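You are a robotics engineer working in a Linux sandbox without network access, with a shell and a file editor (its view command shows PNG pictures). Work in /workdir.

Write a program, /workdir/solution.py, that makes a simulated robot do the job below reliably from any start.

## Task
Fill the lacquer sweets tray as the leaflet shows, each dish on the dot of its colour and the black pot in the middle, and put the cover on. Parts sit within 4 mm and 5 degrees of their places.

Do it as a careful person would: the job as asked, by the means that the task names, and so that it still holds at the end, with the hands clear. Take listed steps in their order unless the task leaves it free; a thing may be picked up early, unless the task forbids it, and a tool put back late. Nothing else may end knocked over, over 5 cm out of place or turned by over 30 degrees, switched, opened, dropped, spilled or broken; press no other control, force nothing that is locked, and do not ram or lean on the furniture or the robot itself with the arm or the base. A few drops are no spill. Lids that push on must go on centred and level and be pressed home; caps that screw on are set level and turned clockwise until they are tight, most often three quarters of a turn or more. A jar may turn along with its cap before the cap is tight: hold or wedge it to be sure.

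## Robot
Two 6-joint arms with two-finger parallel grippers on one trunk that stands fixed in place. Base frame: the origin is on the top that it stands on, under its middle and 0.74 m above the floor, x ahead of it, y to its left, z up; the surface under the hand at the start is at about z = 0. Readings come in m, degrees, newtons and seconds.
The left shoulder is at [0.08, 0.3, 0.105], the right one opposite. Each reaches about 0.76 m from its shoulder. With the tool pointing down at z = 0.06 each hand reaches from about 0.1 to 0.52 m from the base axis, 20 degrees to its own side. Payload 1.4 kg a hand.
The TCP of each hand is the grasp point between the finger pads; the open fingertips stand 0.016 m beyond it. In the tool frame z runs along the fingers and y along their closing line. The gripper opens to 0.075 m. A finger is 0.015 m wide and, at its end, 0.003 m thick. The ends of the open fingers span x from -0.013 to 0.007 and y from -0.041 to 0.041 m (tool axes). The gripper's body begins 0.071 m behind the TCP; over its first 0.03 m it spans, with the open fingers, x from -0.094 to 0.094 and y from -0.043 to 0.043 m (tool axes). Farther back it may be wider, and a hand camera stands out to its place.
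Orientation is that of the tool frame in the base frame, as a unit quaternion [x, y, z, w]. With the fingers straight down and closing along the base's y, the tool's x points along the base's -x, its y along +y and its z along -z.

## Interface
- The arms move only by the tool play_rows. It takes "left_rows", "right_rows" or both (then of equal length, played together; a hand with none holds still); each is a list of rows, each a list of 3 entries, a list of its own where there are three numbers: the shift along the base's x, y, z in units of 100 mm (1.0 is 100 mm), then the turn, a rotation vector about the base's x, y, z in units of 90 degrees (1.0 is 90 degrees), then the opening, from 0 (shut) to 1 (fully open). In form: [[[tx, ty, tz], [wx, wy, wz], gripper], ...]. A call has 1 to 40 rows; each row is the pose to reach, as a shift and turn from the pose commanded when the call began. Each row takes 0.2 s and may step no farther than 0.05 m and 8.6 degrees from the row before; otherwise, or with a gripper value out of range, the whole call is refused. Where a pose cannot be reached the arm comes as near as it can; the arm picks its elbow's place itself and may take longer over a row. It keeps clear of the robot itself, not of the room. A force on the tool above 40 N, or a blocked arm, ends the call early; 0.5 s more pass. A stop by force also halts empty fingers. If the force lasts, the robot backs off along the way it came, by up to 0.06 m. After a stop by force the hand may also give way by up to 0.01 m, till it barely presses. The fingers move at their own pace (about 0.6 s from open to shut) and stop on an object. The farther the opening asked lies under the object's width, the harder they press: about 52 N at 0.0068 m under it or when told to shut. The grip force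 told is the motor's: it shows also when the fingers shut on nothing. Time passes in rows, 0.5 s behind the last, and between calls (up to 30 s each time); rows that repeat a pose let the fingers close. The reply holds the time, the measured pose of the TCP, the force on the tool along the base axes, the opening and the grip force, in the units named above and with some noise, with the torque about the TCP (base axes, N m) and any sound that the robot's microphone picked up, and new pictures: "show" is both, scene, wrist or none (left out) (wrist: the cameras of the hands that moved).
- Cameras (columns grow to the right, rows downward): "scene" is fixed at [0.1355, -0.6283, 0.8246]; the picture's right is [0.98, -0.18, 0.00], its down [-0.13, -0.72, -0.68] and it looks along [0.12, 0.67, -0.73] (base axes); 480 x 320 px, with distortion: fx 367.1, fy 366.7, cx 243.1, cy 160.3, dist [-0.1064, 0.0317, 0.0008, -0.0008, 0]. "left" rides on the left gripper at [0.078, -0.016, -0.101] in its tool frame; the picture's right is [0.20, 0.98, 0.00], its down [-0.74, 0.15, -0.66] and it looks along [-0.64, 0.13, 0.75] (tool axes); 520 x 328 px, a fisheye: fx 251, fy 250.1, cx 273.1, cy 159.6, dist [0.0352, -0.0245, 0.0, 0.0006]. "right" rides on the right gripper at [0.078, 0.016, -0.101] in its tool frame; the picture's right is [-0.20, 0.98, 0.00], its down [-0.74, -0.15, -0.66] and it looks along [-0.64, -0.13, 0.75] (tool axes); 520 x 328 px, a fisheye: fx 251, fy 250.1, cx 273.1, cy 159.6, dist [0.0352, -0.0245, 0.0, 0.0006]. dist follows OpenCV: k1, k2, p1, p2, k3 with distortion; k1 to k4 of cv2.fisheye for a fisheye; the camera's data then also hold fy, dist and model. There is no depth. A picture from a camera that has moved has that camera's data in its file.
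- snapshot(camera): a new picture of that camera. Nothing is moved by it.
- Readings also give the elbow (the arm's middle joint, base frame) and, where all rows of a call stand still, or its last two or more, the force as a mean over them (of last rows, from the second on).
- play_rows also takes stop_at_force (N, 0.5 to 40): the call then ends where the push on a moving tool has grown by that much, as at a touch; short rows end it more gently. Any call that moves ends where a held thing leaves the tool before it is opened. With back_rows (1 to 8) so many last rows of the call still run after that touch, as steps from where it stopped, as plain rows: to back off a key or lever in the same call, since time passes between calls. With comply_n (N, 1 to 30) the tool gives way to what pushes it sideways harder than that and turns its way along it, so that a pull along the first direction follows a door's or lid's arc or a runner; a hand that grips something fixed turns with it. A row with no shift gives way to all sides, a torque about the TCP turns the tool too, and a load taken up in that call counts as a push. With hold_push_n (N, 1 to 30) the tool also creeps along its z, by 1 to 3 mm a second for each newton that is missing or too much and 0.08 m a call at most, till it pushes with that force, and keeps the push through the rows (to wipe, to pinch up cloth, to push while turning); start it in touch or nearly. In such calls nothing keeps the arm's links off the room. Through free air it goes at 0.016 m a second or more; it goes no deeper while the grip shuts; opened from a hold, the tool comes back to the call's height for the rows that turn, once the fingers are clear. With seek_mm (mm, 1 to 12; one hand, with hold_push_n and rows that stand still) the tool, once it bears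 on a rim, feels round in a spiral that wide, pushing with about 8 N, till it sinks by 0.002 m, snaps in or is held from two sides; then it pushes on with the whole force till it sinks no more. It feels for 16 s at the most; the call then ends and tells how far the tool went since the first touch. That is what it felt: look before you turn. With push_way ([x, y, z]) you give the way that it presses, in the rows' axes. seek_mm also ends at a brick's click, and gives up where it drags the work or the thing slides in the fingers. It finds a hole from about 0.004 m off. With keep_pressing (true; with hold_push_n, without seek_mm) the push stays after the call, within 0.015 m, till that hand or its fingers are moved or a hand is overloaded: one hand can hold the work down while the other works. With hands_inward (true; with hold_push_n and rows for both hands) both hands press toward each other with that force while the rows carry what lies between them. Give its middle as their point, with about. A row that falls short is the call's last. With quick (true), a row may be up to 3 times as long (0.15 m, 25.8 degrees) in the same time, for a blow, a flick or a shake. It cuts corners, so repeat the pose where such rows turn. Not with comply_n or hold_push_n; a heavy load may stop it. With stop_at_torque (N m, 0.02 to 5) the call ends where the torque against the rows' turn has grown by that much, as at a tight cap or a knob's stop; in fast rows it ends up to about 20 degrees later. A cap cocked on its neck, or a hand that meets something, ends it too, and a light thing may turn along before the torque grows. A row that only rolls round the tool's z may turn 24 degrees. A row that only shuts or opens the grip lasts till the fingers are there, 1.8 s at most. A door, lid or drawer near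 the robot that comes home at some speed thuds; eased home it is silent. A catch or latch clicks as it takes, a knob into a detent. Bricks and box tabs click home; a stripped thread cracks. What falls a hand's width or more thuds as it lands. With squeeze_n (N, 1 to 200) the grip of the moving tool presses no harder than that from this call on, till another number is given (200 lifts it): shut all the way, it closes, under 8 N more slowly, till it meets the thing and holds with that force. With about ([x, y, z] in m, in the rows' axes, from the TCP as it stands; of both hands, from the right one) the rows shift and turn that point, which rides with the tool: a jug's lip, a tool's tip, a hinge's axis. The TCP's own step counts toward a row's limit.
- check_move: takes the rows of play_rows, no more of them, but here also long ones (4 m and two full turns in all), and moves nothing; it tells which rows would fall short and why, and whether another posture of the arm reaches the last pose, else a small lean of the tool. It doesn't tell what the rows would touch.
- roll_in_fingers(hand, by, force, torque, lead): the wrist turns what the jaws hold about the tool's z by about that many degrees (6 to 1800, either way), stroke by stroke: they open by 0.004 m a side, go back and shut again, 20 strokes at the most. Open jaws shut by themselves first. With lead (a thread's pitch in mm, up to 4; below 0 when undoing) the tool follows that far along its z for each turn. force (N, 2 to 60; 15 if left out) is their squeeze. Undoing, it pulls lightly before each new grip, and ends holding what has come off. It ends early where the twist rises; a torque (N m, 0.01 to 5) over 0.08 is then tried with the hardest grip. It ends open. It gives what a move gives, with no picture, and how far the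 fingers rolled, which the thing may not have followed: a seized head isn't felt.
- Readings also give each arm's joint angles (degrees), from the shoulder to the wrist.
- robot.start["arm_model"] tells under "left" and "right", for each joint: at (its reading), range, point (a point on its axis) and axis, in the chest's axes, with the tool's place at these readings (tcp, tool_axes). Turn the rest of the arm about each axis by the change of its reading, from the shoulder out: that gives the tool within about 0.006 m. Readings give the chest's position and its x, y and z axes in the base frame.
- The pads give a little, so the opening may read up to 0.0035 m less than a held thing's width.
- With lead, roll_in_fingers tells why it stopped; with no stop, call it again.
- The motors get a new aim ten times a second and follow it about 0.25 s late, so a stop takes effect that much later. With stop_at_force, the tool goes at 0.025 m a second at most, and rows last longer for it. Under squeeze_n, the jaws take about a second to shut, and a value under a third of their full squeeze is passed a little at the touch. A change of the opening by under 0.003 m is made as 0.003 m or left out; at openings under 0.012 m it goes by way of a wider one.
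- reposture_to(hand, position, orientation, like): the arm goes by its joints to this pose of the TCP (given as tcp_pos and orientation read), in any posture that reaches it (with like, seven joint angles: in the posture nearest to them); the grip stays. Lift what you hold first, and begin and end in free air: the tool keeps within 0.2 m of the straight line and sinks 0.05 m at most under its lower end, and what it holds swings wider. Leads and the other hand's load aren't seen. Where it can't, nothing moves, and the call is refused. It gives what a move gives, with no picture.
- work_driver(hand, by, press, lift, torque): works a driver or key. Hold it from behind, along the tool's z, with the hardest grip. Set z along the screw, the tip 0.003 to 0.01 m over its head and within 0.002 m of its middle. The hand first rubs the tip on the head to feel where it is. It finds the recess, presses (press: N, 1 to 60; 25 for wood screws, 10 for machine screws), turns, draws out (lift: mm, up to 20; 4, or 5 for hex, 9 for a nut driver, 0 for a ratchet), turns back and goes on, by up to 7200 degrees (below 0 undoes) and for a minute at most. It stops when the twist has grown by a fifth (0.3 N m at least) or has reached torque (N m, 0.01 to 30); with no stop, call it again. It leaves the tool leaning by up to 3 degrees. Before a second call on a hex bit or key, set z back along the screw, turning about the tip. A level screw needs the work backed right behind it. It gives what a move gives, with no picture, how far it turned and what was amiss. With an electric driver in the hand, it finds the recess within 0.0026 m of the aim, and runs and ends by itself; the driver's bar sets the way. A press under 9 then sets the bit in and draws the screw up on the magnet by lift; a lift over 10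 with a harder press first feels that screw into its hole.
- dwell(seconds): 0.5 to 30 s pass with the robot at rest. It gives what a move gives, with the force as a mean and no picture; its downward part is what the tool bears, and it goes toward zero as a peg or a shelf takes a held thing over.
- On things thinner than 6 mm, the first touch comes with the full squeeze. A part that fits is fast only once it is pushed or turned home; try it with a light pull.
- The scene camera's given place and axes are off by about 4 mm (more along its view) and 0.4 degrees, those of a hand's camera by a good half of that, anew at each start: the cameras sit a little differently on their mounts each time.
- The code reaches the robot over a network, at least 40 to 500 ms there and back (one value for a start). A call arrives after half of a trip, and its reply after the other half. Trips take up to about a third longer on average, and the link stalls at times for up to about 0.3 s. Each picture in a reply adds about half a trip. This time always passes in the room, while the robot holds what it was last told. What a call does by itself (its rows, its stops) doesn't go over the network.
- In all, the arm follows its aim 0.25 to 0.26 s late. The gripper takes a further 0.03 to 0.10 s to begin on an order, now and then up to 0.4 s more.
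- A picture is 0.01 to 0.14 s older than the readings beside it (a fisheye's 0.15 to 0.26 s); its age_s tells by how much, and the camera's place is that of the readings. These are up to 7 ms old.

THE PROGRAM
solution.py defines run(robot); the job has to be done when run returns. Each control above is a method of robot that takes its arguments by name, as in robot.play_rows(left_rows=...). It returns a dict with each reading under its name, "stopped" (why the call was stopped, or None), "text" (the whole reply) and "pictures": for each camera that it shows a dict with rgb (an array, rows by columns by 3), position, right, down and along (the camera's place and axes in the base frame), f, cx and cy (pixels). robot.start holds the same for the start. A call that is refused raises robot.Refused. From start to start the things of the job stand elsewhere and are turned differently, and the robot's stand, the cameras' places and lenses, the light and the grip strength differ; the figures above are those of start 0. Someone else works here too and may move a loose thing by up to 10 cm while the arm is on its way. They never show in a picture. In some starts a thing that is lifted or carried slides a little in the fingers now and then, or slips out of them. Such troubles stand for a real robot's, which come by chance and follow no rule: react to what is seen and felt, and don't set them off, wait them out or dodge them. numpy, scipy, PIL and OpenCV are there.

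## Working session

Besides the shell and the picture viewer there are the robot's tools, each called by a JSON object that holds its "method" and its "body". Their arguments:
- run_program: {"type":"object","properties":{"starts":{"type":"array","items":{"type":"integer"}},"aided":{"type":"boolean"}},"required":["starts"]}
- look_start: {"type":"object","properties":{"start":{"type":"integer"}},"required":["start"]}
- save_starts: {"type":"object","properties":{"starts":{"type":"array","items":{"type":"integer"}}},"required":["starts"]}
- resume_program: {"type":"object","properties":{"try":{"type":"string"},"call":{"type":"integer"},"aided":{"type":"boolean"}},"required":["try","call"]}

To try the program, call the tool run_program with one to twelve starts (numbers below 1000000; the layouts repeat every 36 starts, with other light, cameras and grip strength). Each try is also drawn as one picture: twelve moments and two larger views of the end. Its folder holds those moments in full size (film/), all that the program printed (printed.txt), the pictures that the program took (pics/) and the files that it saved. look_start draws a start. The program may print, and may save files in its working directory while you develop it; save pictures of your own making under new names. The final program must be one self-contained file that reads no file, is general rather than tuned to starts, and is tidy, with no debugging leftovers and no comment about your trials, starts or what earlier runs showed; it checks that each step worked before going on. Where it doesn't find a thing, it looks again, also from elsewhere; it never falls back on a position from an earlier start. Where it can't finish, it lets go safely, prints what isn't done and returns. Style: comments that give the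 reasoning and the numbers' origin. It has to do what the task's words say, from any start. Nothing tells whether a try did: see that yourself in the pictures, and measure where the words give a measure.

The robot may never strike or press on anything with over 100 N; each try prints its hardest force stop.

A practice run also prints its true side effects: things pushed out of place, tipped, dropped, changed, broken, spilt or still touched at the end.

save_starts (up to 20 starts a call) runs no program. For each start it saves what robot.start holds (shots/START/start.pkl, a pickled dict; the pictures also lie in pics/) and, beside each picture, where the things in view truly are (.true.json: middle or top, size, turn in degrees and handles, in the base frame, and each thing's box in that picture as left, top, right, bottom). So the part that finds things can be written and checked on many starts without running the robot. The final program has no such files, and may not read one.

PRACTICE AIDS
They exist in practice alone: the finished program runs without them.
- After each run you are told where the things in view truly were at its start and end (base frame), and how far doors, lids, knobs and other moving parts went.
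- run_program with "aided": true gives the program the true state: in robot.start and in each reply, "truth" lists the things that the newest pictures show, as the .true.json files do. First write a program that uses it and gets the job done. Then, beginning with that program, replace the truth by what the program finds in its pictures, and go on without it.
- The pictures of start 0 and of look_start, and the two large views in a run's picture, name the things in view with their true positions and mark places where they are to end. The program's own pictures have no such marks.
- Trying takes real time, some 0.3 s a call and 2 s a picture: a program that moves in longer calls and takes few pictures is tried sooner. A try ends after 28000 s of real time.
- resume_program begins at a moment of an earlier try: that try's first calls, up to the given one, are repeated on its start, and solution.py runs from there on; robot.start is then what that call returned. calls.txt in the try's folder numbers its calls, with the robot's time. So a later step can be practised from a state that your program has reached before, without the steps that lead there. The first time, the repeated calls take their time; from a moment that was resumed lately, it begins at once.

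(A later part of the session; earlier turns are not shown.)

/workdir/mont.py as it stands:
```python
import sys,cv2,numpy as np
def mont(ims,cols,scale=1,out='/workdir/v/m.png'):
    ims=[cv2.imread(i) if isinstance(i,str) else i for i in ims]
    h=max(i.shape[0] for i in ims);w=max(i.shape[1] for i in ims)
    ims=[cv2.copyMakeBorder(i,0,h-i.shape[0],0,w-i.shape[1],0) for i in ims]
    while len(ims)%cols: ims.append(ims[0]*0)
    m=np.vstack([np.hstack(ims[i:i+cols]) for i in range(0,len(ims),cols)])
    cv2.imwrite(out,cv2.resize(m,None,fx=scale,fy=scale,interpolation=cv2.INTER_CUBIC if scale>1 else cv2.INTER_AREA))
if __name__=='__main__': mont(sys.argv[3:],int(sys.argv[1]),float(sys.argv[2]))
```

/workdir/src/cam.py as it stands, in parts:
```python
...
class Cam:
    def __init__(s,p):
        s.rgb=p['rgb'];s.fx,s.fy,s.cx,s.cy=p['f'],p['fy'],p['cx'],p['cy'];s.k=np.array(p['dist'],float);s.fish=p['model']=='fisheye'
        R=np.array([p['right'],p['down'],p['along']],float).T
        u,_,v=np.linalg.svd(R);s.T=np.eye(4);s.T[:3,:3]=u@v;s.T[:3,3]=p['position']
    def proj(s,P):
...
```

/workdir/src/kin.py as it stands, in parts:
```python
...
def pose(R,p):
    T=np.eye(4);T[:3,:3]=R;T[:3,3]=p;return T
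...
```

```bash
cd /workdir; mkdir -p parts; cat > parts/10_geom.py <<'E'
import itertools

import cv2
import numpy as np
from scipy.spatial import ConvexHull
from scipy.spatial.transform import Rotation

# ---------------------------------------------------------------- geometry
# Poses are 4 x 4 matrices; lengths are in metres and angles in radians.

DEG = np.pi / 180
UP = np.array([0.0, 0.0, 1.0])


def rot_x(a):
    c, s = np.cos(a), np.sin(a)
    return np.array([[1, 0, 0, 0], [0, c, -s, 0], [0, s, c, 0], [0, 0, 0, 1.0]])


def rot_y(a):
    c, s = np.cos(a), np.sin(a)
    return np.array([[c, 0, s, 0], [0, 1, 0, 0], [-s, 0, c, 0], [0, 0, 0, 1.0]])


def rot_z(a):
    c, s = np.cos(a), np.sin(a)
    return np.array([[c, -s, 0, 0], [s, c, 0, 0], [0, 0, 1, 0], [0, 0, 0, 1.0]])


def shift(x=0.0, y=0.0, z=0.0):
    return np.array([[1, 0, 0, x], [0, 1, 0, y], [0, 0, 1, z], [0, 0, 0, 1.0]])


def inv(T):
    out = np.eye(4)
    out[:3, :3] = T[:3, :3].T
    out[:3, 3] = -T[:3, :3].T @ T[:3, 3]
    return out


def to_pose(v):
    """Pose (or stack of poses) from [rotation vector, shift]."""
    v = np.asarray(v, float)
    T = np.zeros(v.shape[:-1] + (4, 4))
    T[..., :3, :3] = Rotation.from_rotvec(v[..., :3]).as_matrix()
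    T[..., :3, 3], T[..., 3, 3] = v[..., 3:], 1
    return T


def to_vector(T):
    return np.concatenate([Rotation.from_matrix(T[..., :3, :3]).as_rotvec(), T[..., :3, 3]], -1)


def apply(T, points):
    return points @ np.swapaxes(T[..., :3, :3], -1, -2) + T[..., None, :3, 3]


def unit(v):
    return v / (np.linalg.norm(v, axis=-1, keepdims=True) + 1e-12)


def wrap(a, period=2 * np.pi):
    return (a + period / 2) % period - period / 2


def yaw_of(T):
    return np.arctan2(T[1, 0] - T[0, 1], T[0, 0] + T[1, 1])


def tilt_of(T):
    return np.arccos(np.clip(T[2, 2], -1, 1))


def levelled(T, z=0.0):
    return shift(T[0, 3], T[1, 3], z) @ rot_z(yaw_of(T))


def spread(tilt, yaw, xy, z):
    """Standard deviations of a pose, given in degrees and millimetres."""
    return np.array([tilt * DEG, tilt * DEG, yaw * DEG, xy / 1000, xy / 1000, z / 1000])


def hexagon(apothem):
    a = np.arange(6) * 60 * DEG
    return np.c_[np.cos(a), np.sin(a)] * apothem / np.cos(30 * DEG)


def at_height(outline, z):
    return np.c_[outline, np.full(len(outline), z)]


class Solid:
    """A convex solid, for sight lines and clearances."""

    def __init__(self, corners):
        self.corners = np.array(corners, float)
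        planes = ConvexHull(self.corners).equations
        self.planes = planes[np.unique(planes.round(5) + 0.0, axis=0, return_index=True)[1]]

    def distance(self, points):
        """Distance from the solid, negative inside; too small near corners, which is safe."""
        return (points @ self.planes[:, :3].T + self.planes[:, 3]).max(-1)

    def hides(self, eye, points, margin):
        """Which sight lines from the eye to the points pass through the solid."""
        a = self.planes[:, :3] @ eye + self.planes[:, 3] - margin
        b = points @ self.planes[:, :3].T + self.planes[:, 3] - margin
        t = a / np.where(np.abs(a - b) < 1e-12, 1e-12, a - b)
        enters = np.where((a > 0) & (b <= 0), t, 0).max(-1)
        leaves = np.where((a <= 0) & (b > 0), t, 1).min(-1)
        return (enters < leaves) & ~((a > 0) & (b > 0)).any(-1)


def prism(outline, bottom, top):
    return Solid(np.vstack([at_height(outline, bottom), at_height(outline, top)]))


def box(x, y, z):
    return Solid(list(itertools.product(x, y, z)))


E
cat > parts/20_shapes.py <<'E'
# ---------------------------------------------------------------- the parts
# Every part's frame lies in the middle of its underside. A hexagon has corners on its x axis,
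# and a dish has its long side toward +y. Sizes are measured from close views of the parts.

DOTS = ["red", "yellow", "green", "orange", "blue", "white"]  # anticlockwise from the tray's +y
STEPS = ["yellow", "red", "orange", "green", "white", "blue", "pot", "cover"]  # the leaflet's order
FLOOR = 0.006        # top of the tray's plate; the dishes, the pot and the cover all stand on it
RIM_TOP = 0.023
DOT_CIRCLE = 0.058   # from the tray's middle to a dot, which is also the middle of its dish
DISH_TOP, POT_TOP, COVER_TOP, KNOB_TOP = 0.036, 0.056, 0.064, 0.090

COLOURS = DOTS + ["black", "table", "gold", "light", "none"]


def dish_outline(inset=0.0):
    """94 x 56 mm, with sides at 60 degrees."""
    y, slope = 0.028 - inset, np.tan(30 * DEG)
    middle = 0.047 - 0.028 * slope - inset / np.cos(30 * DEG)
    return np.array([[middle + y * slope, y], [-middle - y * slope, y],
                     [-middle + y * slope, -y], [middle - y * slope, -y]])


def sides(outline):
    """Ends and outward normal of each side of an anticlockwise outline."""
    for a, b in zip(outline, np.roll(outline, -1, 0)):
        yield a, b, unit(np.array([b[1] - a[1], a[0] - b[0], 0.0]))


def along(a, b, step, trim=0.0):
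    length = np.linalg.norm(b - a)
    count = max(1, int(round((length - 2 * trim) / step)))
    t = (trim + (np.arange(count) + 0.5) / count * (length - 2 * trim)) / length
    return a + t[:, None] * (b - a)


class Samples:
    """Points on a part's surface, each with the colour that belongs there. A point shows only
    where its `front` faces the eye and its `back`, if it has one, faces away."""

    def __init__(self):
        self.columns = {}

    def add(self, points, colour, weight=1.0, front=UP, back=(0, 0, 0), way=UP, side=UP):
        n = len(points)
        new = dict(point=points, colour=np.full(n, COLOURS.index(colour)), weight=np.full(n, weight))
        for name, vector in dict(front=front, back=back, way=way, side=side).items():
            new[name] = np.broadcast_to(np.array(vector, float), (n, 3))
        for name, values in new.items():
            self.columns[name] = np.concatenate([self.columns.get(name, values[:0]), values])

    def __getitem__(self, name):
        return self.columns[name]

    def facing(self, eye):
        """Cosine between each front and its sight line; zero where the point does not show."""
        sight = unit(eye[..., None, :] - self["point"])
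        shows = (sight * self["back"]).sum(-1) <= 0
        return np.maximum((sight * self["front"]).sum(-1), 0) * shows


class Shape:
    """What a part looks like. Patches (colours on it) and the halo (table around it) find it
    roughly; edges, each with a known colour on one side, then place it to a fraction of a pixel."""

    def __init__(self, outline, height, turns, step):
        self.outline, self.height, self.turns, self.step = outline, height, turns, step
        self.radius = np.linalg.norm(outline, axis=1).max()
        self.solids = [prism(outline, 0, height)]
        self.patches, self.halo, self.edges = Samples(), Samples(), Samples()

    def line(self, a, b, colour, side, **kind):
        self.edges.add(along(a, b, self.step, 0.002), colour, way=unit(b - a), side=side, **kind)

    def border(self, outline, z, colour, inward, weight=1.0):
        """Edges all round an outline, with the colour inside or outside of it."""
        for a, b, normal in sides(outline):
            self.line(np.r_[a, z], np.r_[b, z], colour, -normal if inward else normal, weight=weight)

    def band(self, outline, z, colour, weight=1.0):
        for a, b, _ in sides(outline):
            self.patches.add(along(np.r_[a, z], np.r_[b, z], 3 * self.step), colour, weight)

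    def walls(self, top, colour, levels=(0.3, 0.7), foot=0.5):
        """Upright walls on the outline. Their feet lie in shadow and so count less."""
        faces = list(sides(self.outline))
        for i, (a, b, normal) in enumerate(faces):
            a0, b0, a1, b1 = np.r_[a, 0], np.r_[b, 0], np.r_[a, top], np.r_[b, top]
            way, gap = unit(b0 - a0), 0.005 * normal
            self.line(a1, b1, colour, -normal, back=normal)
            self.line(a1, b1, "light", -normal, front=normal, weight=0.5)
            self.line(a0, b0, colour, UP, front=normal, weight=foot)
            for low, high, inward, other in ((a0, a1, way, faces[i - 1][2]),
                                             (b0, b1, -way, faces[(i + 1) % len(faces)][2])):
                self.line(low, high, colour, inward, front=normal, back=other, weight=0.7)
            for level in levels:
                points = along(a0, b0, 3 * self.step) + level * top * UP
                self.patches.add(points, colour, front=normal)
            self.halo.add(along(a1, b1, 3 * self.step) + gap, colour, back=normal)
            self.halo.add(along(a0, b0, 3 * self.step) + gap, colour, back=-normal)


def dish_shape(colour):
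    shape = Shape(dish_outline(), DISH_TOP, 1, 0.003)
    shape.walls(DISH_TOP, colour)
    shape.border(dish_outline(0.0025), DISH_TOP, colour, inward=False)  # the rim is 2.5 mm wide
    shape.band(dish_outline(0.0012), DISH_TOP, colour)
    shape.band(dish_outline(0.012), DISH_TOP, "none")  # sweets: anything but table or dish
    return shape


def pot_shape():
    shape = Shape(hexagon(0.025), POT_TOP, 6, 0.003)
    shape.walls(POT_TOP, "black", levels=(0.2, 0.5, 0.8))
    shape.band(hexagon(0.012), POT_TOP, "red", 2.0)  # the melon seeds
    return shape


def cover_shape():
    shape = Shape(hexagon(0.0985), COVER_TOP, 6, 0.006)
    shape.walls(COVER_TOP, "red", foot=0.3)
    shape.border(hexagon(0.083), COVER_TOP, "red", inward=False)  # the window
    shape.band(hexagon(0.091), COVER_TOP, "red", 2.0)
    shape.patches.add(at_height(hexagon(0.005), KNOB_TOP), "gold", 2.0)
    for a, b, _ in sides(hexagon(0.060)):
        shape.halo.add(along(np.r_[a, COVER_TOP], np.r_[b, COVER_TOP], 0.02), "red")
    shape.solids.append(prism(hexagon(0.012), COVER_TOP, KNOB_TOP))
    return shape


def tray_shape():
    shape = Shape(hexagon(0.103), FLOOR, 1, 0.005)
    shape.solids.append(prism(hexagon(0.091), FLOOR, RIM_TOP))
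    for a, b, normal in sides(shape.outline):
        shape.line(np.r_[a, FLOOR], np.r_[b, FLOOR], "red", -normal, back=normal, weight=1.5)
        shape.line(np.r_[a, 0], np.r_[b, 0], "red", UP, front=normal)
        shape.halo.add(along(np.r_[a, RIM_TOP], np.r_[b, RIM_TOP], 0.015) + 0.006 * normal, "red",
                       back=normal)
        shape.halo.add(along(np.r_[a, 0], np.r_[b, 0], 0.015) + 0.006 * normal, "red", back=-normal)
    for apothem in (0.012, 0.038, 0.078, 0.097):
        shape.band(hexagon(apothem), FLOOR, "red", 0.5)
    angles = np.arange(20) * 18 * DEG
    ring = np.c_[np.cos(angles), np.sin(angles), 0 * angles]
    for colour in DOTS:
        centre = seat(colour)[:3, 3]
        shape.patches.add(centre + 0.006 * ring[::4], colour, 2.0)
        if colour != "red":  # the red dot hardly stands out from the lacquer
            shape.edges.add(centre + 0.013 * ring, "red", way=np.cross(UP, ring), side=ring)
    return shape


def seat(name):
    """Where a part belongs, in the tray's frame."""
    if name in DOTS:
        return rot_z(DOTS.index(name) * 60 * DEG) @ shift(0, DOT_CIRCLE, FLOOR)
    return shift(z=FLOOR)


SHAPES = {colour: dish_shape(colour) for colour in DOTS}
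SHAPES.update(pot=pot_shape(), cover=cover_shape(), tray=tray_shape())


E
cat > parts/30_vision.py <<'E'
# ---------------------------------------------------------------- seeing


def ramp(value, zero, one):
    return np.clip((value - zero) / (one - zero), 0, 1)


def pick(image, pixels):
    """The image's values at fractional pixel positions."""
    flat = pixels.reshape(-1, 2).astype(np.float32)
    grid = np.zeros((-(-len(flat) // 1024) * 1024, 2), np.float32)  # remap wants a modest 2-D grid
    grid[:len(flat)] = flat
    values = cv2.remap(image, grid.reshape(-1, 1024, 2), None, cv2.INTER_LINEAR)
    return values.reshape(len(grid), -1)[:len(flat)].reshape(pixels.shape[:-1] + image.shape[2:])


def finger(width, sign):
    """One finger in the tool frame: a wedge that leans back toward the wrist's roll axis."""
    corners = [(0.007, 0, 0.016), (-0.003, 0, 0.016), (0.007, 0.003, 0.016), (-0.003, 0.003, 0.016),
               (-0.014, 0, 0.006), (0.022, 0, -0.071), (0.022, 0.019, -0.066),
               (-0.062, 0, -0.062), (-0.045, 0.030, -0.071)]
    return Solid([(x, sign * (width / 2 + y), z) for x, y, z in corners])


class View:
    """One picture, with the camera's pose and a map of how well each pixel matches each colour."""

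    TABLE = np.array([100.0, 135.0, 105.0])  # the green top under neutral light
    RAYS = {}

    def __init__(self, picture):
        self.focus = np.array([picture["f"], picture["fy"]])
        self.centre = np.array([picture["cx"], picture["cy"]])
        self.lens, self.fisheye = np.array(picture["dist"], float), picture["model"] == "fisheye"
        axes = np.array([picture["right"], picture["down"], picture["along"]], float).T
        self.read = shift(*picture["position"])
        self.read[:3, :3] = Rotation.from_matrix(axes).as_matrix()
        self.pose = self.read
        self.rgb = picture["rgb"].astype(np.float32)
        self.rays = self.pixel_rays()
        self.open = np.ones(self.rgb.shape[:2], np.float32)  # zero where the robot is in the way
        self.open[:3], self.open[-3:], self.open[:, :3], self.open[:, -3:] = 0, 0, 0, 0
        if self.fisheye:
            self.open[self.rays[..., 2] < np.cos(58 * DEG)] = 0  # the lens's dark border

    def project(self, points):
        """Pixels of points in the camera's frame."""
        k = self.lens
        if self.fisheye:
            radius = np.hypot(points[..., 0], points[..., 1]) + 1e-12
            angle = np.minimum(np.arctan2(radius, points[..., 2]), 1.5)
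            s = angle * angle
            bent = angle * (1 + s * (k[0] + s * (k[1] + s * (k[2] + s * k[3]))))
            return points[..., :2] * (bent / radius)[..., None] * self.focus + self.centre
        flat = np.clip(points[..., :2] / np.maximum(points[..., 2:], 1e-3), -1.5, 1.5)
        x, y, s = flat[..., 0], flat[..., 1], (flat ** 2).sum(-1)
        gain = 1 + s * (k[0] + s * (k[1] + s * k[4]))
        return np.stack([x * gain + 2 * k[2] * x * y + k[3] * (s + 2 * x * x),
                         y * gain + 2 * k[3] * x * y + k[2] * (s + 2 * y * y)], -1) * self.focus + self.centre

    def pixel_rays(self):
        key = (*self.focus, *self.centre, *self.lens)
        if key not in self.RAYS:
            height, width = self.rgb.shape[:2]
            pixels = np.dstack(np.meshgrid(np.arange(width), np.arange(height))).reshape(-1, 1, 2)
            K = np.array([[self.focus[0], 0, self.centre[0]], [0, self.focus[1], self.centre[1]], [0, 0, 1]])
            undistort = cv2.fisheye.undistortPoints if self.fisheye else cv2.undistortPoints
            flat = undistort(pixels.astype(float), K, self.lens).reshape(height, width, 2)
            self.RAYS[key] = unit(np.dstack([flat, np.ones((height, width))]))
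        return self.RAYS[key]

    def ground(self, z):
        """Where each pixel's ray meets the level z."""
        rays = self.rays @ self.pose[:3, :3].T
        return self.pose[:2, 3] + rays[..., :2] * (self.pose[2, 3] - z) / np.maximum(-rays[..., 2:], 1e-3)

    def mask(self, solid, T, grow):
        """Pixels covered by a solid at the pose T in the camera's frame."""
        corners = apply(T, solid.corners)
        t = np.linspace(0, 1, 7)[:, None, None, None]
        points = (corners[:, None] * t + corners[None] * (1 - t)).reshape(-1, 3)  # edges look curved
        points = points[points[:, 2] > 0.01]
        covered = np.zeros(self.open.shape, np.uint8)
        if len(points) > 2:
            hull = cv2.convexHull(self.project(points).round().astype(np.int32))
            cv2.fillConvexPoly(covered, hull, 1)
            if grow:
                cv2.polylines(covered, [hull], True, 1, 2 * grow)
        return covered > 0

    def classify(self):
        """Balance the colours on the table, then rate each pixel. Glare only adds white, so
        hue is trusted more than saturation or brightness."""
        smooth = cv2.GaussianBlur(self.rgb, (0, 0), 0.7)
        ground = self.ground(0)
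        on_top = (np.abs(ground - [0.33, 0]) < [0.33, 0.65]).all(-1) & (self.open > 0)
        share = smooth / (smooth.sum(-1, keepdims=True) + 1)
        greenish = (on_top & (share[..., 1] > share[..., 0] + 0.02) & (share[..., 1] > share[..., 2] + 0.03)
                    & (share[..., 0] > 0.24) & (smooth[..., 1] > 45))
        top = np.median(smooth[greenish], 0) if greenish.sum() > 500 else self.TABLE
        gain = (self.TABLE / top).astype(np.float32)
        self.image = smooth * gain
        hsv = cv2.cvtColor(cv2.GaussianBlur(self.rgb, (0, 0), 1.0) * gain, cv2.COLOR_RGB2HSV)
        hue, sat, value = hsv[..., 0], hsv[..., 1], hsv[..., 2] / self.TABLE[1]

        def near(centre, full, none):
            return ramp(np.abs(wrap(hue - centre, 360)), none, full)

        vivid = ramp(sat * value, 0.06, 0.13)
        maps = dict(
            red=near(357, 12, 22) * ramp(sat, 0.15, 0.40) * vivid,
            yellow=near(50, 9, 19) * ramp(sat, 0.25, 0.50) * vivid,
            green=near(140, 25, 40) * ramp(sat, 0.33, 0.52) * vivid,
            orange=near(23, 8, 16) * ramp(sat, 0.25, 0.50) * vivid,
            blue=near(213, 20, 40) * ramp(sat, 0.25, 0.50) * vivid,
            white=ramp(sat, 0.20, 0.10) * ramp(value, 0.35, 0.55),
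            black=ramp(value, 0.45, 0.25) * ramp(sat * value, 0.16, 0.09),
            table=near(128, 25, 45) * ramp(sat, 0.06, 0.14) * ramp(sat, 0.52, 0.38) * ramp(value, 0.2, 0.35),
            gold=near(40, 12, 22) * ramp(sat, 0.25, 0.50) * vivid,
            light=np.log(value + 0.1))
        maps["none"] = 1 - np.maximum(maps["table"], maps["black"] * 0.5)
        self.maps = np.stack([maps[colour] for colour in COLOURS]).astype(np.float32)
        return self

    def rate(self, colour, pixels):
        """How well each pixel matches the colour that goes with it."""
        height, width = self.open.shape
        stacked = np.clip(pixels, 0, [width - 1, height - 1])
        stacked[..., 1] += colour * height
        return pick(self.maps.reshape(-1, width), stacked)

    def shows(self, points, others):
        """Which points (in the camera's frame) are in the picture and not behind other things."""
        shows = pick(self.open, self.project(points)) > 0.99
        for solid, T, margin in others:
            back = inv(T)
            shows &= ~solid.hides(back[:3, 3], apply(back, points), margin)
        return shows


def match(view, shape, poses):
    """How well a part at each of these poses (camera frame) explains the colours, from 0 to 1.
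    Hidden points count as a little evidence against, so that nothing is found where it cannot be seen."""
    eyes = -np.einsum("nij,ni->nj", poses[:, :3, :3], poses[:, :3, 3])
    score = 1
    for samples in (shape.patches, shape.halo):
        pixels = view.project(apply(poses, samples["point"]))
        weight = samples.facing(eyes) * samples["weight"]
        rating, shown = view.rate(samples["colour"], pixels), pick(view.open, pixels)
        if samples is shape.halo:
            rating = 0.5 * (1 - rating) + 0.5 * view.rate(COLOURS.index("table"), pixels)
        score = score * (weight * shown * rating).sum(1) / ((weight * (0.8 * shown + 0.2)).sum(1) + 1e-9)
    return score


def search(view, shape, seeds, scatter, rng):
    """Best pose near the seeds: keep the best, scatter copies of them ever less, and repeat."""
    poses = np.array(seeds)
    for narrowing in (1, 0.7, 0.5, 0.3, 0.2, 0.1):
        copies = poses[rng.integers(len(poses), size=max(500, 3 * len(poses)))]
        copies = copies @ to_pose(rng.normal(size=(len(copies), 6)) * scatter * narrowing)
        poses = np.concatenate([poses, copies])
        scores = match(view, shape, poses)
        poses = poses[np.argsort(-scores)[:25]]
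    return poses[0], scores.max()


class Fit:
    """A pose in the camera's frame, its information matrix (part's frame), the share of the
    visible edges that the picture bears out, and their summed weight."""

    def __init__(self, pose, information, support, amount):
        self.pose, self.information, self.support, self.amount = pose, information, support, amount


def fit_edges(view, group, start, prior, sigma, others=(), reaches=(6, 4, 3, 2, 2)):
    """Fit a rigid group of (shape, pose in the group, weight) to the picture's edges.

    Each edge point looks along its normal for a step that has the part's colour on the right
    side. All steps within reach pull on it, nearer ones more, and the reach shrinks as the
    pose settles. `prior` with `sigma` holds what the picture does not tell."""
    T = start
    for reach in reaches:
        rows = []
        for shape, place, trust in group:
            edges, P = shape.edges, T @ place
            points = apply(P, edges["point"])
            facing = edges.facing(inv(P)[:3, 3])
            blockers = list(others) + [(solid, T @ at, -0.001) for other, at, _ in group
                                       for solid in other.solids if other is not shape]
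            keep = (facing > 0.03) & view.shows(points, blockers)
            if shape is SHAPES["tray"]:
                keep &= tray_shows(inv(P)[:3, 3], edges["point"])
            pixels = view.project(points[keep])
            way, side = (view.project(points[keep] + 0.001 * edges[name][keep] @ P[:3, :3].T) - pixels
                         for name in ("way", "side"))
            normal = unit(way)[:, ::-1] * [1, -1]
            normal *= np.sign((normal * side).sum(1))[:, None]
            # Glossy walls seen at a grazing angle mirror their surroundings.
            weight = trust * edges["weight"][keep] * ramp(facing[keep], 0, 0.3)
            rows.append((apply(place, edges["point"][keep]), pixels, way, normal, edges["colour"][keep], weight))
        points, pixels, way, normal, colour, weight = (np.concatenate(column) for column in zip(*rows))
        if len(points) < 12:
            return Fit(T, np.zeros((6, 6)), 0.0, 0.0)

        offsets = np.arange(-reach - 4, reach + 4.01, 0.5)
        line = pixels[:, None] + offsets[:, None] * normal[:, None]
        profile = sum(pick(view.image, line + t * way[:, None]) for t in (-1, 0, 1)) / 3
        rating = view.rate(colour[:, None], line)
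        clear = pick(view.open, line)[:, 4:-4]
        step = np.linalg.norm(profile[:, 5:-3] - profile[:, 3:-5], axis=-1)
        right_way = ramp(rating[:, 8:] - rating[:, :-8], 0.0, 0.35)
        offsets = offsets[4:-4]
        left, mid, right = step[:, :-2], step[:, 1:-1], step[:, 2:]
        peak = (mid >= left) & (mid > right)
        where = offsets[1:-1] + 0.25 * (left - right) / np.minimum(left - 2 * mid + right, -1e-6) * peak
        strength = peak * ramp(mid, 2, 9) * (0.05 + 0.95 * right_way[:, 1:-1]) * clear[:, 1:-1]

        moved = T @ to_pose(1e-4 * np.eye(6))
        slopes = ((view.project(apply(moved, points)) - pixels) * normal).sum(-1).T / 1e-4
        change, pull = np.zeros(6), np.diag(sigma ** -2.0)
        off_prior = to_vector(inv(prior) @ T)
        for width in np.linspace(reach / 2, reach / 3, 4):
            miss = where - (slopes @ change)[:, None]
            belief = strength * np.exp(-0.5 * (miss / width) ** 2)
            belief /= belief.sum(1, keepdims=True) + 0.15
            # Neighbouring points err together, so each counts as good to only 1.5 px.
            information = (slopes.T * weight * belief.sum(1)) @ slopes / 1.5 ** 2
            gradient = slopes.T @ (weight * (belief * where).sum(1)) / 1.5 ** 2
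            change = np.linalg.solve(information + pull, gradient - pull @ off_prior)
        T = T @ to_pose(change)
    agrees = (strength * (np.abs(miss) < 1.2)).max(1)
    return Fit(T, information, (agrees * weight).sum() / weight.sum(), (agrees * weight).sum())


def tray_shows(eye, points):
    """The tray is hollow: its rim hides a point only if the sight line passes through the wall."""
    rim = SHAPES["tray"].solids[1]
    at_top = points + (eye - points) * ((RIM_TOP - points[:, 2]) / (eye[2] - points[:, 2]))[:, None]
    inside = rim.distance(points * [1, 1, 0] + 0.012 * UP) < 0
    return np.where(inside, rim.distance(at_top * [1, 1, 0] + 0.012 * UP) < -0.005,
                    ~rim.hides(eye, points * [1, 1, 0] + (FLOOR - 0.002) * UP, 0.001))


E
cat > dev.py <<'E'
import glob,pickle,time,sys
for _f in sorted(glob.glob('/workdir/parts/*.py')): exec(compile(open(_f).read(),_f,'exec'))
from mont import mont
np.set_printoptions(precision=2,suppress=True,linewidth=170,sign=' ',floatmode='fixed')
NAME={'lacquer sweets tray':'tray','melon seed pot':'pot','lacquer cover':'cover','leaflet':'leaflet',**{c+' sweets dish':c for c in DOTS}}
def tposes(things): return {NAME[t['name']]:shift(t['centre'][0],t['centre'][1],t['foot_top_z'][0])@rot_z(t['yaw']*DEG) for t in things if t['name'] in NAME}
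def toolpose(r,h):
    T=shift(*r[h+'_tcp_pos']);T[:3,:3]=Rotation.from_quat(r[h+'_orientation']).as_matrix();return T
def draw(view,items,s=2,gamma=.7):
    im=cv2.resize((255*np.clip(view.rgb[...,::-1]/255,0,1)**gamma).astype(np.uint8),None,fx=s,fy=s,interpolation=cv2.INTER_CUBIC)
    o=cv2.resize(view.open,None,fx=s,fy=s)>.5;im[cv2.Canny(o.astype(np.uint8)*255,1,1)>0]=(255,0,255)
    for sh,T,*c in items:
        e=sh.edges;p=apply(T,e['point']);k=(e.facing(inv(T)[:3,3])>.03)&view.shows(p,[])
        for u in view.project(p[k]): cv2.circle(im,tuple((((u+.5)*s-.5)*16).astype(int)),12,c[0] if c else (255,255,0),-1,cv2.LINE_AA,4)
    return im
def mmdeg(v): return np.r_[v[:3]/DEG,v[3:]*1e3]
E
cat > t7.py <<'E'
exec(open('dev.py').read())
def mk(r,h):
    v=View(r['pictures'][h]);M=inv(v.read)@toolpose(r,h)
    for s in (1,-1): v.open[v.mask(finger(r[h+'_grip_width'],s),M,5)]=0
    v.open[255:]=0
    return v.classify()
rng=np.random.default_rng(0);ims=[];res=[]
for d in sorted(glob.glob('runs/00[67]_*')):
    log=pickle.load(open(d+'/log.pkl','rb'))
    for i,r in enumerate(log[1:]):
        if not r['tag'].startswith('near'):continue
        h=r['hand'];n=NAME[r['tag'][5:]];v=mk(r,h);tp=tposes(r['truth'])
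        if n not in tp: continue
        t0=time.time();T0=inv(v.pose)@tp[n];sh=SHAPES[n]
        T,sc=search(v,sh,[T0],spread(2,8,15,5),rng);t1=time.time()
        f=fit_edges(v,[(sh,np.eye(4),1)],T,T0,spread(5,10,30,15))
        W=tp[n]@inv(f.pose);e=np.r_[to_vector(W@inv(v.pose))[:3],W[:3,3]-v.pose[:3,3]]
        res.append((d,h,n,sc,f.support,f.amount,mmdeg(e),mmdeg(to_vector(inv(T)@f.pose)),f,v.read,tp[n]))
        ims.append(draw(v,[(sh,f.pose)]))
        if d[-2:] in('14','23'):print(len(ims)-1,h[0],'%-6s %.2f %.2f %3.0f'%(n,sc,f.support,f.amount),mmdeg(e),res[-1][7])
print(t1-t0,time.time()-t1)
for n in SHAPES: print(n,np.percentile([x[3] for x in res if x[2]==n],[0,20,50]),np.percentile([x[4] for x in res if x[2]==n],[0,20,50]))
pickle.dump(ims,open('/tmp/ims.pkl','wb'));pickle.dump([(x[0],x[1],x[2],x[8].pose,x[8].information,x[9],x[10],x[4]) for x in res],open('fits.pkl','wb'))
mont([ims[i][:520,150:950] for i in (0,3,4,6,7,12)],2,1)
E
python3 t7.py
```

```text
0 l tray   0.82 0.88 100 [  0.53  -1.58   5.11 -14.10  -5.75  -3.09] [-3.20  1.19  0.46  1.86 -0.31 -1.46]
1 l tray   0.80 0.75  70 [  1.07  -0.47   5.16   2.42 -14.17  -3.33] [-2.47  0.90 -3.28 -0.71 -1.69  4.33]
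2 l tray   0.81 0.90 131 [  0.44  -1.92   5.10 -13.89   6.53  -0.71] [-6.43  2.33 -0.05 -0.40 -1.38 -2.20]
3 l yellow 0.91 0.64  67 [ -0.75  -1.84   4.87 -16.30   5.28  -3.80] [ 1.82  1.62 -0.14 -2.68  1.48  2.58]
4 l green  0.86 0.65  76 [ 2.10 -0.03  4.43 11.37 -5.85 -1.39] [ 4.01  3.21 -0.56 -0.50  2.14  0.45]
5 l orange 0.87 0.71 115 [ 0.38  0.41  4.04  2.85 -6.08  4.40] [-0.66  0.78 -0.86  0.27 -1.24  0.56]
6 l white  0.93 0.76  90 [ -0.13  -1.99   4.29 -12.97  -1.75  -0.72] [ 2.05  1.09 -0.61  1.77  2.98  4.28]
7 l pot    0.97 0.73  37 [  1.47  -3.15   4.77  -8.52 -14.89  -1.82] [-6.09 -3.28  3.01 -1.68 -0.25 -3.86]
8 r tray   0.84 0.76 103 [-2.08 -3.06  3.50 -9.91  1.72 -7.59] [ 0.12  4.38 -0.81 -6.57 -2.88 10.61]
9 r tray   0.78 0.86 120 [ -1.27  -5.39   2.90  -7.61  -0.82 -12.09] [ 1.95 -0.33  1.62  3.15  3.22 -2.88]
10 r tray   0.79 0.95 120 [-2.03 -4.57  2.81  0.37 15.17  7.22] [ 2.49  4.96  0.97 -2.72 -2.37  3.48]
11 r yellow 0.78 0.77 123 [-0.21 -3.76  3.19  2.77 12.69  5.00] [-0.70  2.93  0.25 -1.43  0.44  2.29]
12 r blue   0.97 0.84  87 [ -3.38  -0.52   3.07 -13.67   6.96  -4.40] [ 4.73  4.50 -1.03 -3.90  2.78  5.91]
71 l tray   0.77 0.76  92 [-0.48 -1.12 -3.42  5.43 -0.87 -5.42] [-1.29  0.82 -0.42 -1.34 -4.89 12.26]
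72 l tray   0.71 0.28  34 [  7.47   6.08  -4.89  26.85 -30.13  15.06] [ 6.43 -8.71  2.47  1.40 -2.23 -0.30]
73 l tray   0.82 0.88  95 [ 0.41 -1.03 -3.61 -4.17  4.09 -4.77] [ 2.16 -0.25 -0.18  2.01 -2.34 -0.63]
74 l red    0.79 0.69 107 [ 0.04 -0.20 -2.89  6.34 -7.34 -0.94] [-0.66 -0.32  1.04  0.28 -1.29  2.79]
75 l green  0.89 0.87 106 [-0.07 -0.39 -3.36 -2.34  6.88  1.23] [-4.81  3.81  1.16 -1.69 -1.45  0.27]
76 l orange 0.81 0.78  86 [ 1.02 -0.87 -2.87  3.51 -1.82  1.24] [-1.05  0.36 -1.17 -2.32  0.67  3.76]
77 l white  0.87 0.74 118 [-1.94  0.58 -3.09 -5.95 -0.40 -2.24] [ 0.94  1.78 -0.03 -0.71  0.51  2.21]
78 l pot    0.24 0.00   0 [ -2.99  -6.04 -10.04 -19.45  37.66 -16.15] [ 0.00  0.00  0.00  0.00  0.00  0.00]
79 r tray   0.67 0.79  95 [-0.55 -3.20 -3.44 -9.80 16.33 -6.91] [-1.07 -0.56  2.25  3.13 -4.26  6.28]
80 r tray   0.57 0.70  75 [  1.95  -3.52  -2.89 -15.87   2.69 -14.01] [-0.27 -1.91 -2.03 -1.77 -1.90  1.58]
81 r tray   0.52 0.63  67 [  1.78  -3.59  -2.22 -15.88   2.39 -14.28] [-2.02 -2.90 -1.76 -2.24 -3.63  1.45]
82 r blue   0.89 0.77 115 [  0.94  -1.95  -2.11 -10.84  -2.02   0.17] [ 4.20  0.83  0.57  0.69  1.74  0.18]
83 r cover  0.76 0.46  59 [  1.87  -2.48  -3.13 -12.11  -6.07  -4.37] [ 3.21  4.14  2.66  3.82 -2.46 -0.99]
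0.08922314643859863 0.01653742790222168
red [ 0.62  0.74  0.80] [ 0.57  0.61  0.72]
yellow [ 0.69  0.81  0.92] [ 0.62  0.65  0.73]
green [ 0.50  0.85  0.89] [ 0.65  0.78  0.83]
orange [ 0.57  0.71  0.80] [ 0.52  0.68  0.76]
blue [ 0.53  0.89  0.98] [ 0.70  0.84  0.89]
white [ 0.79  0.89  0.93] [ 0.74  0.77  0.86]
pot [ 0.10  0.28  0.72] [ 0.00  0.70  0.79]
cover [ 0.12  0.48  0.63] [ 0.08  0.32  0.46]
tray [ 0.52  0.73  0.77] [ 0.28  0.65  0.83]
```

View /workdir/v/m.png

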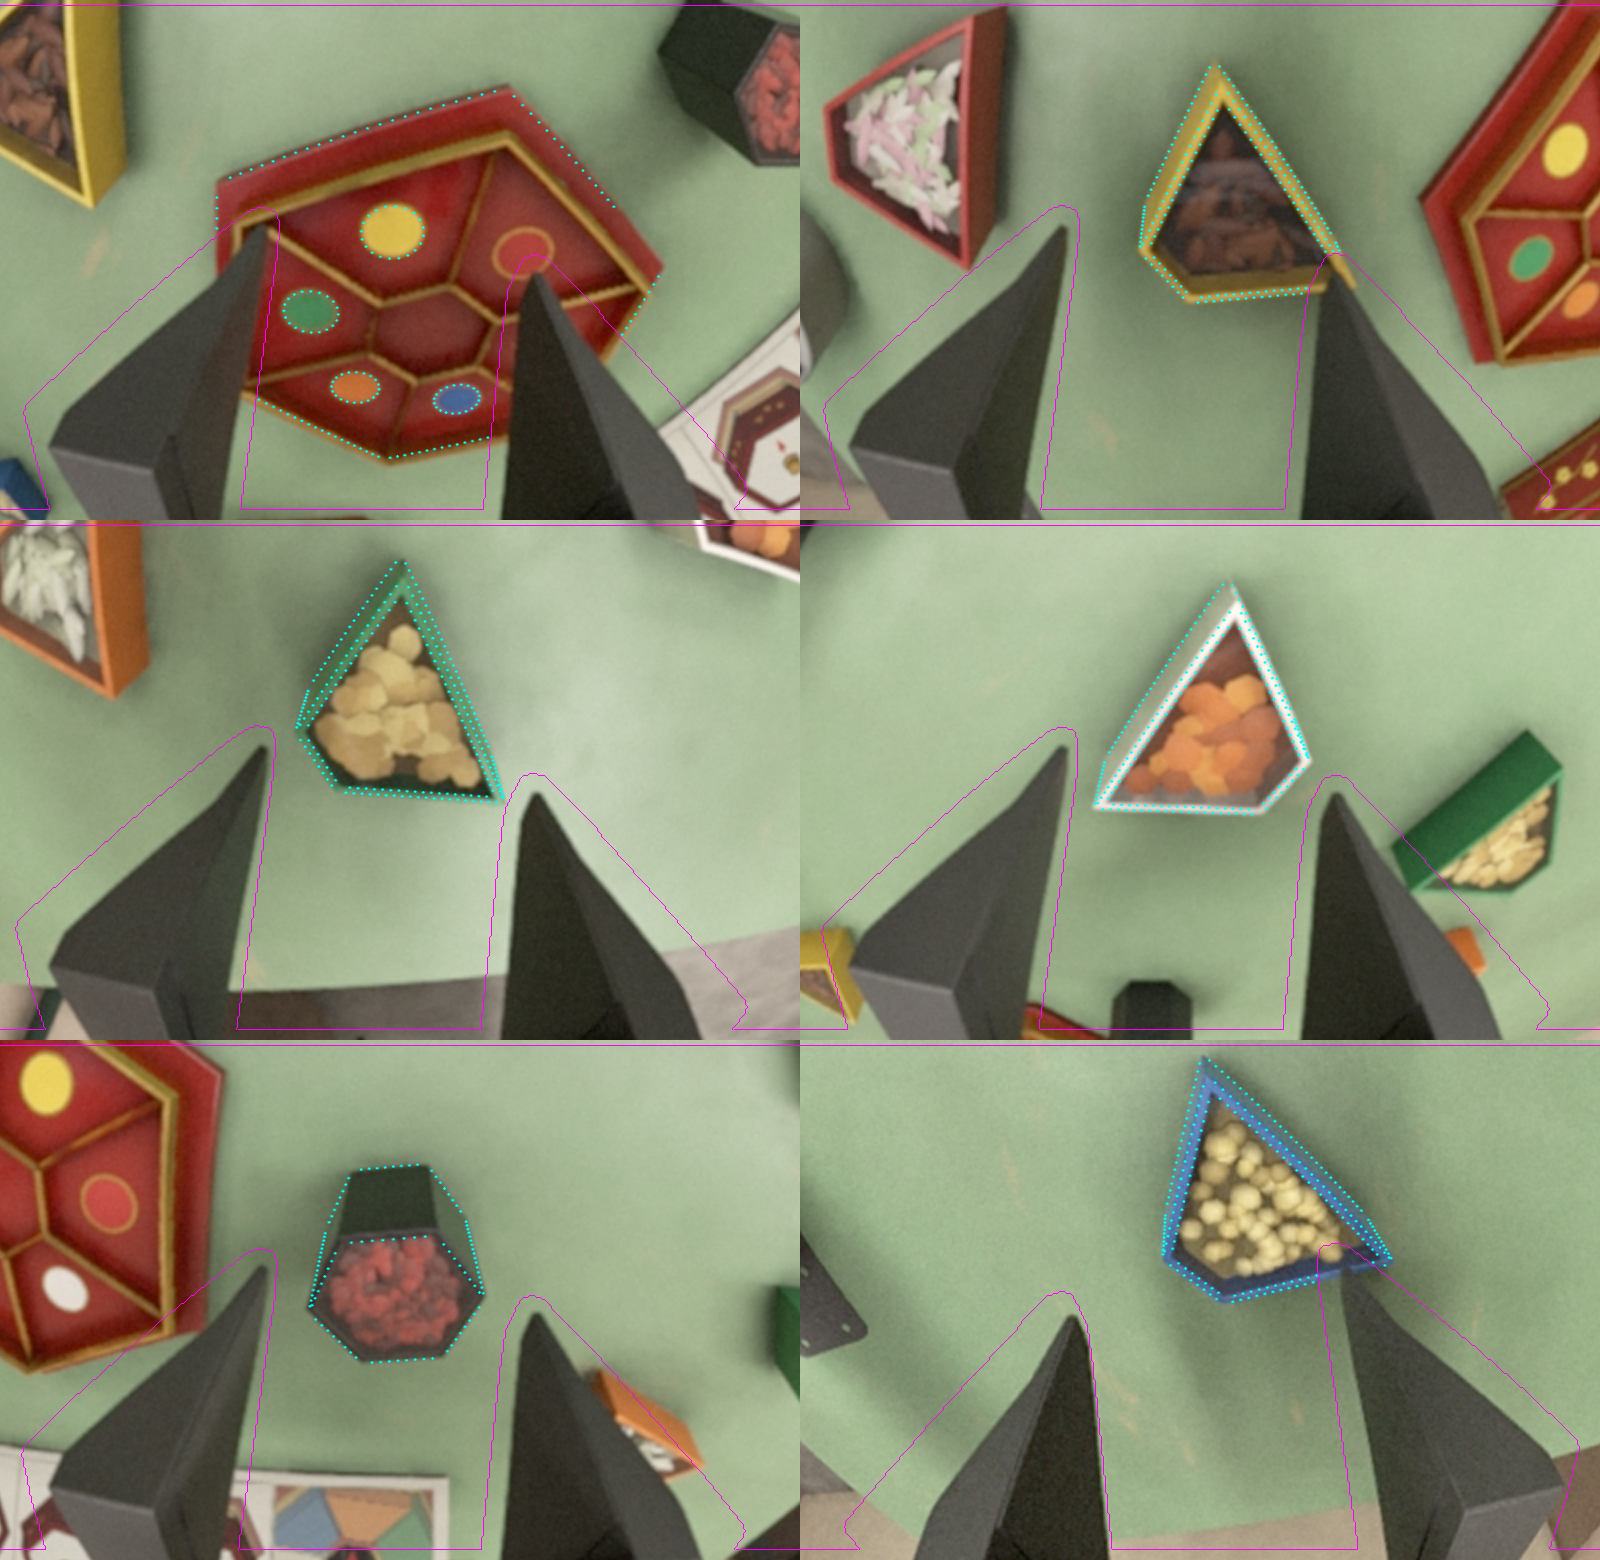

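```bash
cd /workdir; python3 - <<'E'
s=open('parts/30_vision.py').read()
a=s.index('def fit_edges');b=s.index('def tray_shows')
s=s[:a]+'''def visible_edges(view, group, T, others):
    """The edge points of a group that show: place, pixel, direction and normal in the picture
    (toward the side of known colour), colour and weight."""
    rows = []
    for shape, place, trust in group:
        edges, P = shape.edges, T @ place
        points, eye = apply(P, edges["point"]), inv(P)[:3, 3]
        facing = edges.facing(eye)
        blockers = list(others) + [(solid, T @ at, -0.001) for other, at, _ in group
                                   for solid in other.solids if other is not shape]
        keep = (facing > 0.03) & view.shows(points, blockers)
        if shape is SHAPES["tray"]:
            keep &= tray_shows(eye, edges["point"])
        pixels = view.project(points[keep])
        way, side = (view.project(points[keep] + 0.001 * edges[name][keep] @ P[:3, :3].T) - pixels
                     for name in ("way", "side"))
        normal = unit(way)[:, ::-1] * [1, -1]
        normal *= np.sign((normal * side).sum(1))[:, None]
        # Glossy walls seen at a grazing angle mirror their surroundings.
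        weight = trust * edges["weight"][keep] * ramp(facing[keep], 0, 0.3)
        rows.append((apply(place, edges["point"][keep]), pixels, way, normal, edges["colour"][keep], weight))
    return [np.concatenate(column) for column in zip(*rows)]


def colour_steps(view, pixels, way, normal, colour, reach):
    """Where along each normal the colour changes fastest, and how much each such step looks
    like the edge: it has to be clear and to have the part's colour on the right side."""
    offsets = np.arange(-reach - 2.5, reach + 2.6, 0.5)
    line = pixels[:, None] + offsets[:, None] * normal[:, None]
    profile = sum(pick(view.image, line + t * way[:, None]) for t in (-1, 0, 1)) / 3
    rating = view.rate(colour[:, None], line)
    step = np.linalg.norm(profile[:, 5:-3] - profile[:, 3:-5], axis=-1)
    left, mid, right = step[:, :-2], step[:, 1:-1], step[:, 2:]
    peak = (mid >= left) & (mid > right)
    where = offsets[5:-5] + 0.25 * (left - right) / np.minimum(left - 2 * mid + right, -1e-6) * peak
    right_way = ramp(rating[:, 9:-1] - rating[:, 1:-9], 0.0, 0.35)
    return where, peak * ramp(mid, 2, 9) * (0.05 + 0.95 * right_way) * pick(view.open, line[:, 5:-5])


def fit_edges(view, group, start, prior, sigma, others=(), reaches=(8, 6, 4, 3, 2.5, 2.5)):
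    """Fit a rigid group of (shape, pose in the group, weight) to the picture's edges.

    All colour steps within reach pull on an edge point, nearer ones more, and the reach shrinks
    as the pose settles. `prior` with `sigma` holds what the picture does not tell."""
    T = start
    for reach in reaches:
        points, pixels, way, normal, colour, weight = visible_edges(view, group, T, others)
        if len(points) < 12:
            return Fit(T, np.zeros((6, 6)), 0.0, 0.0)
        where, strength = colour_steps(view, pixels, way, normal, colour, reach)
        moved = T @ to_pose(1e-4 * np.eye(6))
        slopes = ((view.project(apply(moved, points)) - pixels) * normal).sum(-1).T / 1e-4
        change, pull = np.zeros(6), np.diag(sigma ** -2.0)
        off_prior = to_vector(inv(prior) @ T)
        for width in np.linspace(reach / 2, reach / 3, 4):
            miss = where - (slopes @ change)[:, None]
            belief = strength * np.exp(-0.5 * (miss / width) ** 2)
            belief /= belief.sum(1, keepdims=True) + 0.15
            # Neighbouring points err together, so each counts as good to only 1.5 px.
            information = (slopes.T * weight * belief.sum(1)) @ slopes / 1.5 ** 2
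            gradient = slopes.T @ (weight * (belief * where).sum(1)) / 1.5 ** 2
            change = np.linalg.solve(information + pull, gradient - pull @ off_prior)
        T = T @ to_pose(change)
    agrees = (strength * (np.abs(miss) < 1.2)).max(1)
    return Fit(T, information, (agrees * weight).sum() / weight.sum(), (agrees * weight).sum())


def tray_shows(eye, points):
    """The tray is hollow: its rim hides a point only if the sight line passes through the wall."""
    rim = SHAPES["tray"].solids[1]
    at_top = points + (eye - points) * ((RIM_TOP - points[:, 2]) / (eye[2] - points[:, 2]))[:, None]
    inside, enters = (rim.distance(p * [1, 1, 0] + 0.014 * UP) < -0.004 for p in (points, at_top))
    return (points[:, 2] > 2 * FLOOR) | np.where(inside, enters, ~rim.hides(eye, points, 0.0))


'''
s=s.replace("gold=near(40, 12, 22)","gold=near(38, 14, 30)")
open('parts/30_vision.py','w').write(s)
s=open('parts/20_shapes.py').read()
s=s.replace("prism(hexagon(0.091), FLOOR, RIM_TOP)","prism(hexagon(0.092), FLOOR, RIM_TOP)")
s=s.replace('''    for apothem in (0.012,''','''    # The rim has a gold cap shaped like a steep roof: two eaves and a ridge.
    for corner, next_corner, normal in sides(hexagon(1.0)):
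        def ends(apothem, z):
            return np.r_[corner * apothem, z], np.r_[next_corner * apothem, z]
        for sign, eave in ((-1, 0.0877), (1, 0.0922)):
            roof, other = (unit(s * normal + 0.45 * UP) for s in (sign, -sign))
            uphill = UP - 0.45 * sign * normal
            shape.line(*ends(eave, 0.018), "gold", uphill, front=roof, weight=0.7)
            shape.line(*ends(0.090, RIM_TOP), "gold", -uphill, front=roof, back=other, weight=0.7)
    for apothem in (0.012,''')
open('parts/20_shapes.py','w').write(s)
E
cat > dims.py <<'E'
exec(open('dev.py').read())
def dimcal(obs,name,fixed):
    # obs: (view,T,shape,others). joint regression of per-family (outward,up) offsets with poses eliminated
    fam={};rowsJ=[];rowsr=[];info={}
    for v,T,sh,others in obs:
        pts,pix,way,nor,col,w=visible_edges(v,[(sh,np.eye(4),1)],T,others)
        where,st=colour_steps(v,pix,way,nor,col,4);b=st*np.exp(-.5*(where/1.5)**2);k=b.argmax(1);r=where[np.arange(len(k)),k];w=w*b.max(1)
        N=np.array([n for _,_,n in sides(sh.outline)]);d0=np.array([np.r_[a,0]@n for a,_,n in sides(sh.outline)])
        dd=pts@N.T-d0;ins=dd.max(1);out=N[dd.argmax(1)].copy();keys=[]
        for i,p in enumerate(pts):
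            key=(round(ins[i]*1e3,1),round(p[2]*1e3,1),COLOURS[col[i]] if COLOURS[col[i]] in('light','gold') else '')
            if np.sort(dd[i])[-2]>-1e-5 and abs(ins[i])<1e-5:key=('vert',)
            if name=='tray' and ins[i]<-.02:
                c=min((seat(c)[:3,3] for c in DOTS),key=lambda c:np.linalg.norm(c-p));key=('dot',);out[i]=unit(p-c)
            keys.append(fam.setdefault(key,len(fam)))
        J=np.zeros((len(pts),90));keys=np.array(keys);ii=np.arange(len(pts))
        dj=lambda d:((v.project(apply(T,pts+1e-4*d))-pix)*nor).sum(1)*10
        J[ii,2*keys]=dj(out);J[ii,2*keys+1]=dj(UP)
        if name=='tray': J[:,88]=dj(unit((pts-.013*out)*[1,1,0]))*(keys==fam.get(('dot',),-1))
        Jp=((v.project(apply(T@to_pose(1e-4*np.eye(6)),pts))-pix)*nor).sum(-1).T/1e-4
        s=np.sqrt(w)[:,None];Q,_=np.linalg.qr(Jp*s);A=np.c_[J,r]*s;A-=Q@(Q.T@A);rowsJ.append(A)
        for kk,ww in zip(keys,b.max(1)):info.setdefault(kk,[]).append(ww)
    A=np.vstack(rowsJ);pr=np.ones(90)*.3
    for key,j in fam.items():
        for f,ax in fixed:
            if key==f:pr[2*j+ax]=1e6
    H=A[:,:-1].T@A[:,:-1]+np.diag(pr);x=np.linalg.solve(H,A[:,:-1].T@A[:,-1]);sd=np.sqrt(np.diag(np.linalg.inv(H)))
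    print(name,len(obs),'dotcircle %.2f'%x[88])
    for key,j in fam.items():print('  ',*key,'n',len(info[j]),'q %.2f'%np.mean(info[j]),'out,up',x[2*j:2*j+2],'+-',sd[2*j:2*j+2])
def mk(r,h):
    v=View(r['pictures'][h]);M=inv(v.read)@toolpose(r,h)
    for s in (1,-1): v.open[v.mask(finger(r[h+'_grip_width'],s),M,4)]=0
    v.open[255:]=0
    return v.classify()
if __name__=='__main__':
  rng=np.random.default_rng(0);obs={};res=[]
  for d in sorted(glob.glob('runs/00[67]_*')):
    log=pickle.load(open(d+'/log.pkl','rb'))
    for i,r in enumerate(log[1:]):
        if not r['tag'].startswith('near'):continue
        h=r['hand'];n=NAME[r['tag'][5:]];tp=tposes(r['truth']);g='dish' if n in DOTS else n
        if n not in tp or g not in sys.argv[1:]: continue
        v=mk(r,h);T0=inv(v.pose)@tp[n];sh=SHAPES[n]
        T,sc=search(v,sh,[T0],spread(1,8,15,4),rng)
        f=fit_edges(v,[(sh,np.eye(4),1)],T,T0,spread(4,10,30,10),reaches=(10,8,6,4,3,2.5,2.5))
        res.append((d,h,n,f.pose,f.information,v.read,tp[n],f.support))
        if sc>.4 and f.support>.3: del v.rgb;obs.setdefault(g,[]).append((v,f.pose,sh,[]))
  pickle.dump(res,open('fits_%s.pkl'%sys.argv[1],'wb'))
  for g,o in obs.items():
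    top={'dish':36.,'pot':56.,'cover':COVER_TOP*1e3,'tray':6.}[g]
    print(np.percentile([x[-1] for x in res],[0,10,30,50]))
    dimcal(o,g,[((0.,top,''),0),((0.,top,''),1)])
E
for g in tray dish pot cover; do python3 dims.py $g; done
```

```text
[ 0.53  0.60  0.72  0.77]
tray 60 dotcircle 0.43
   0.0 6.0  n 1924 q 0.71 out,up [-0.00  0.00] +- [ 0.00  0.00]
   0.0 0.0  n 1040 q 0.69 out,up [-0.19 -1.18] +- [ 0.11  0.32]
   -15.3 18.0 gold n 4121 q 0.75 out,up [ 0.30  0.19] +- [ 0.06  0.15]
   -13.0 23.0 gold n 2732 q 0.81 out,up [ 0.32 -0.44] +- [ 0.08  0.16]
   -10.8 18.0 gold n 2052 q 0.76 out,up [ 0.31 -0.79] +- [ 0.06  0.20]
   dot n 4717 q 0.81 out,up [ 0.43  0.59] +- [ 0.02  0.15]
[ 0.50  0.65  0.73  0.77]
dish 70 dotcircle 0.00
   0.0 36.0 light n 1824 q 0.62 out,up [ 0.00 -0.62] +- [ 0.11  0.28]
   0.0 0.0  n 1861 q 0.79 out,up [-0.26  1.21] +- [ 0.15  0.47]
   vert n 1287 q 0.85 out,up [-0.18 -0.02] +- [ 0.07  1.83]
   0.0 36.0  n 2836 q 0.91 out,up [ 0.00 -0.00] +- [ 0.00  0.00]
   -2.5 36.0  n 4319 q 0.66 out,up [-0.32 -0.40] +- [ 0.03  0.09]
[ 0.00  0.00  0.70  0.76]
pot 9 dotcircle 0.00
   0.0 56.0  n 184 q 0.89 out,up [ 0.00 -0.00] +- [ 0.00  0.00]
   0.0 56.0 light n 161 q 0.58 out,up [-1.21  0.47] +- [ 0.45  1.00]
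   0.0 0.0  n 178 q 0.81 out,up [-0.25  0.86] +- [ 0.45  0.97]
   vert n 250 q 0.68 out,up [-0.01 -0.00] +- [ 0.25  1.83]
[ 0.31  0.35  0.42  0.48]
cover 4 dotcircle 0.00
   0.0 64.0  n 229 q 0.74 out,up [ 0.00  0.00] +- [ 0.00  0.00]
   -15.5 64.0  n 241 q 0.43 out,up [-2.12 -1.22] +- [ 0.40  0.56]
   0.0 64.0 light n 28 q 0.04 out,up [ 1.03 -0.61] +- [ 1.44  1.70]
   0.0 0.0  n 32 q 0.35 out,up [-1.61  0.93] +- [ 1.43  1.70]
   vert n 10 q 0.06 out,up [ 0.01  0.00] +- [ 1.55  1.83]
```

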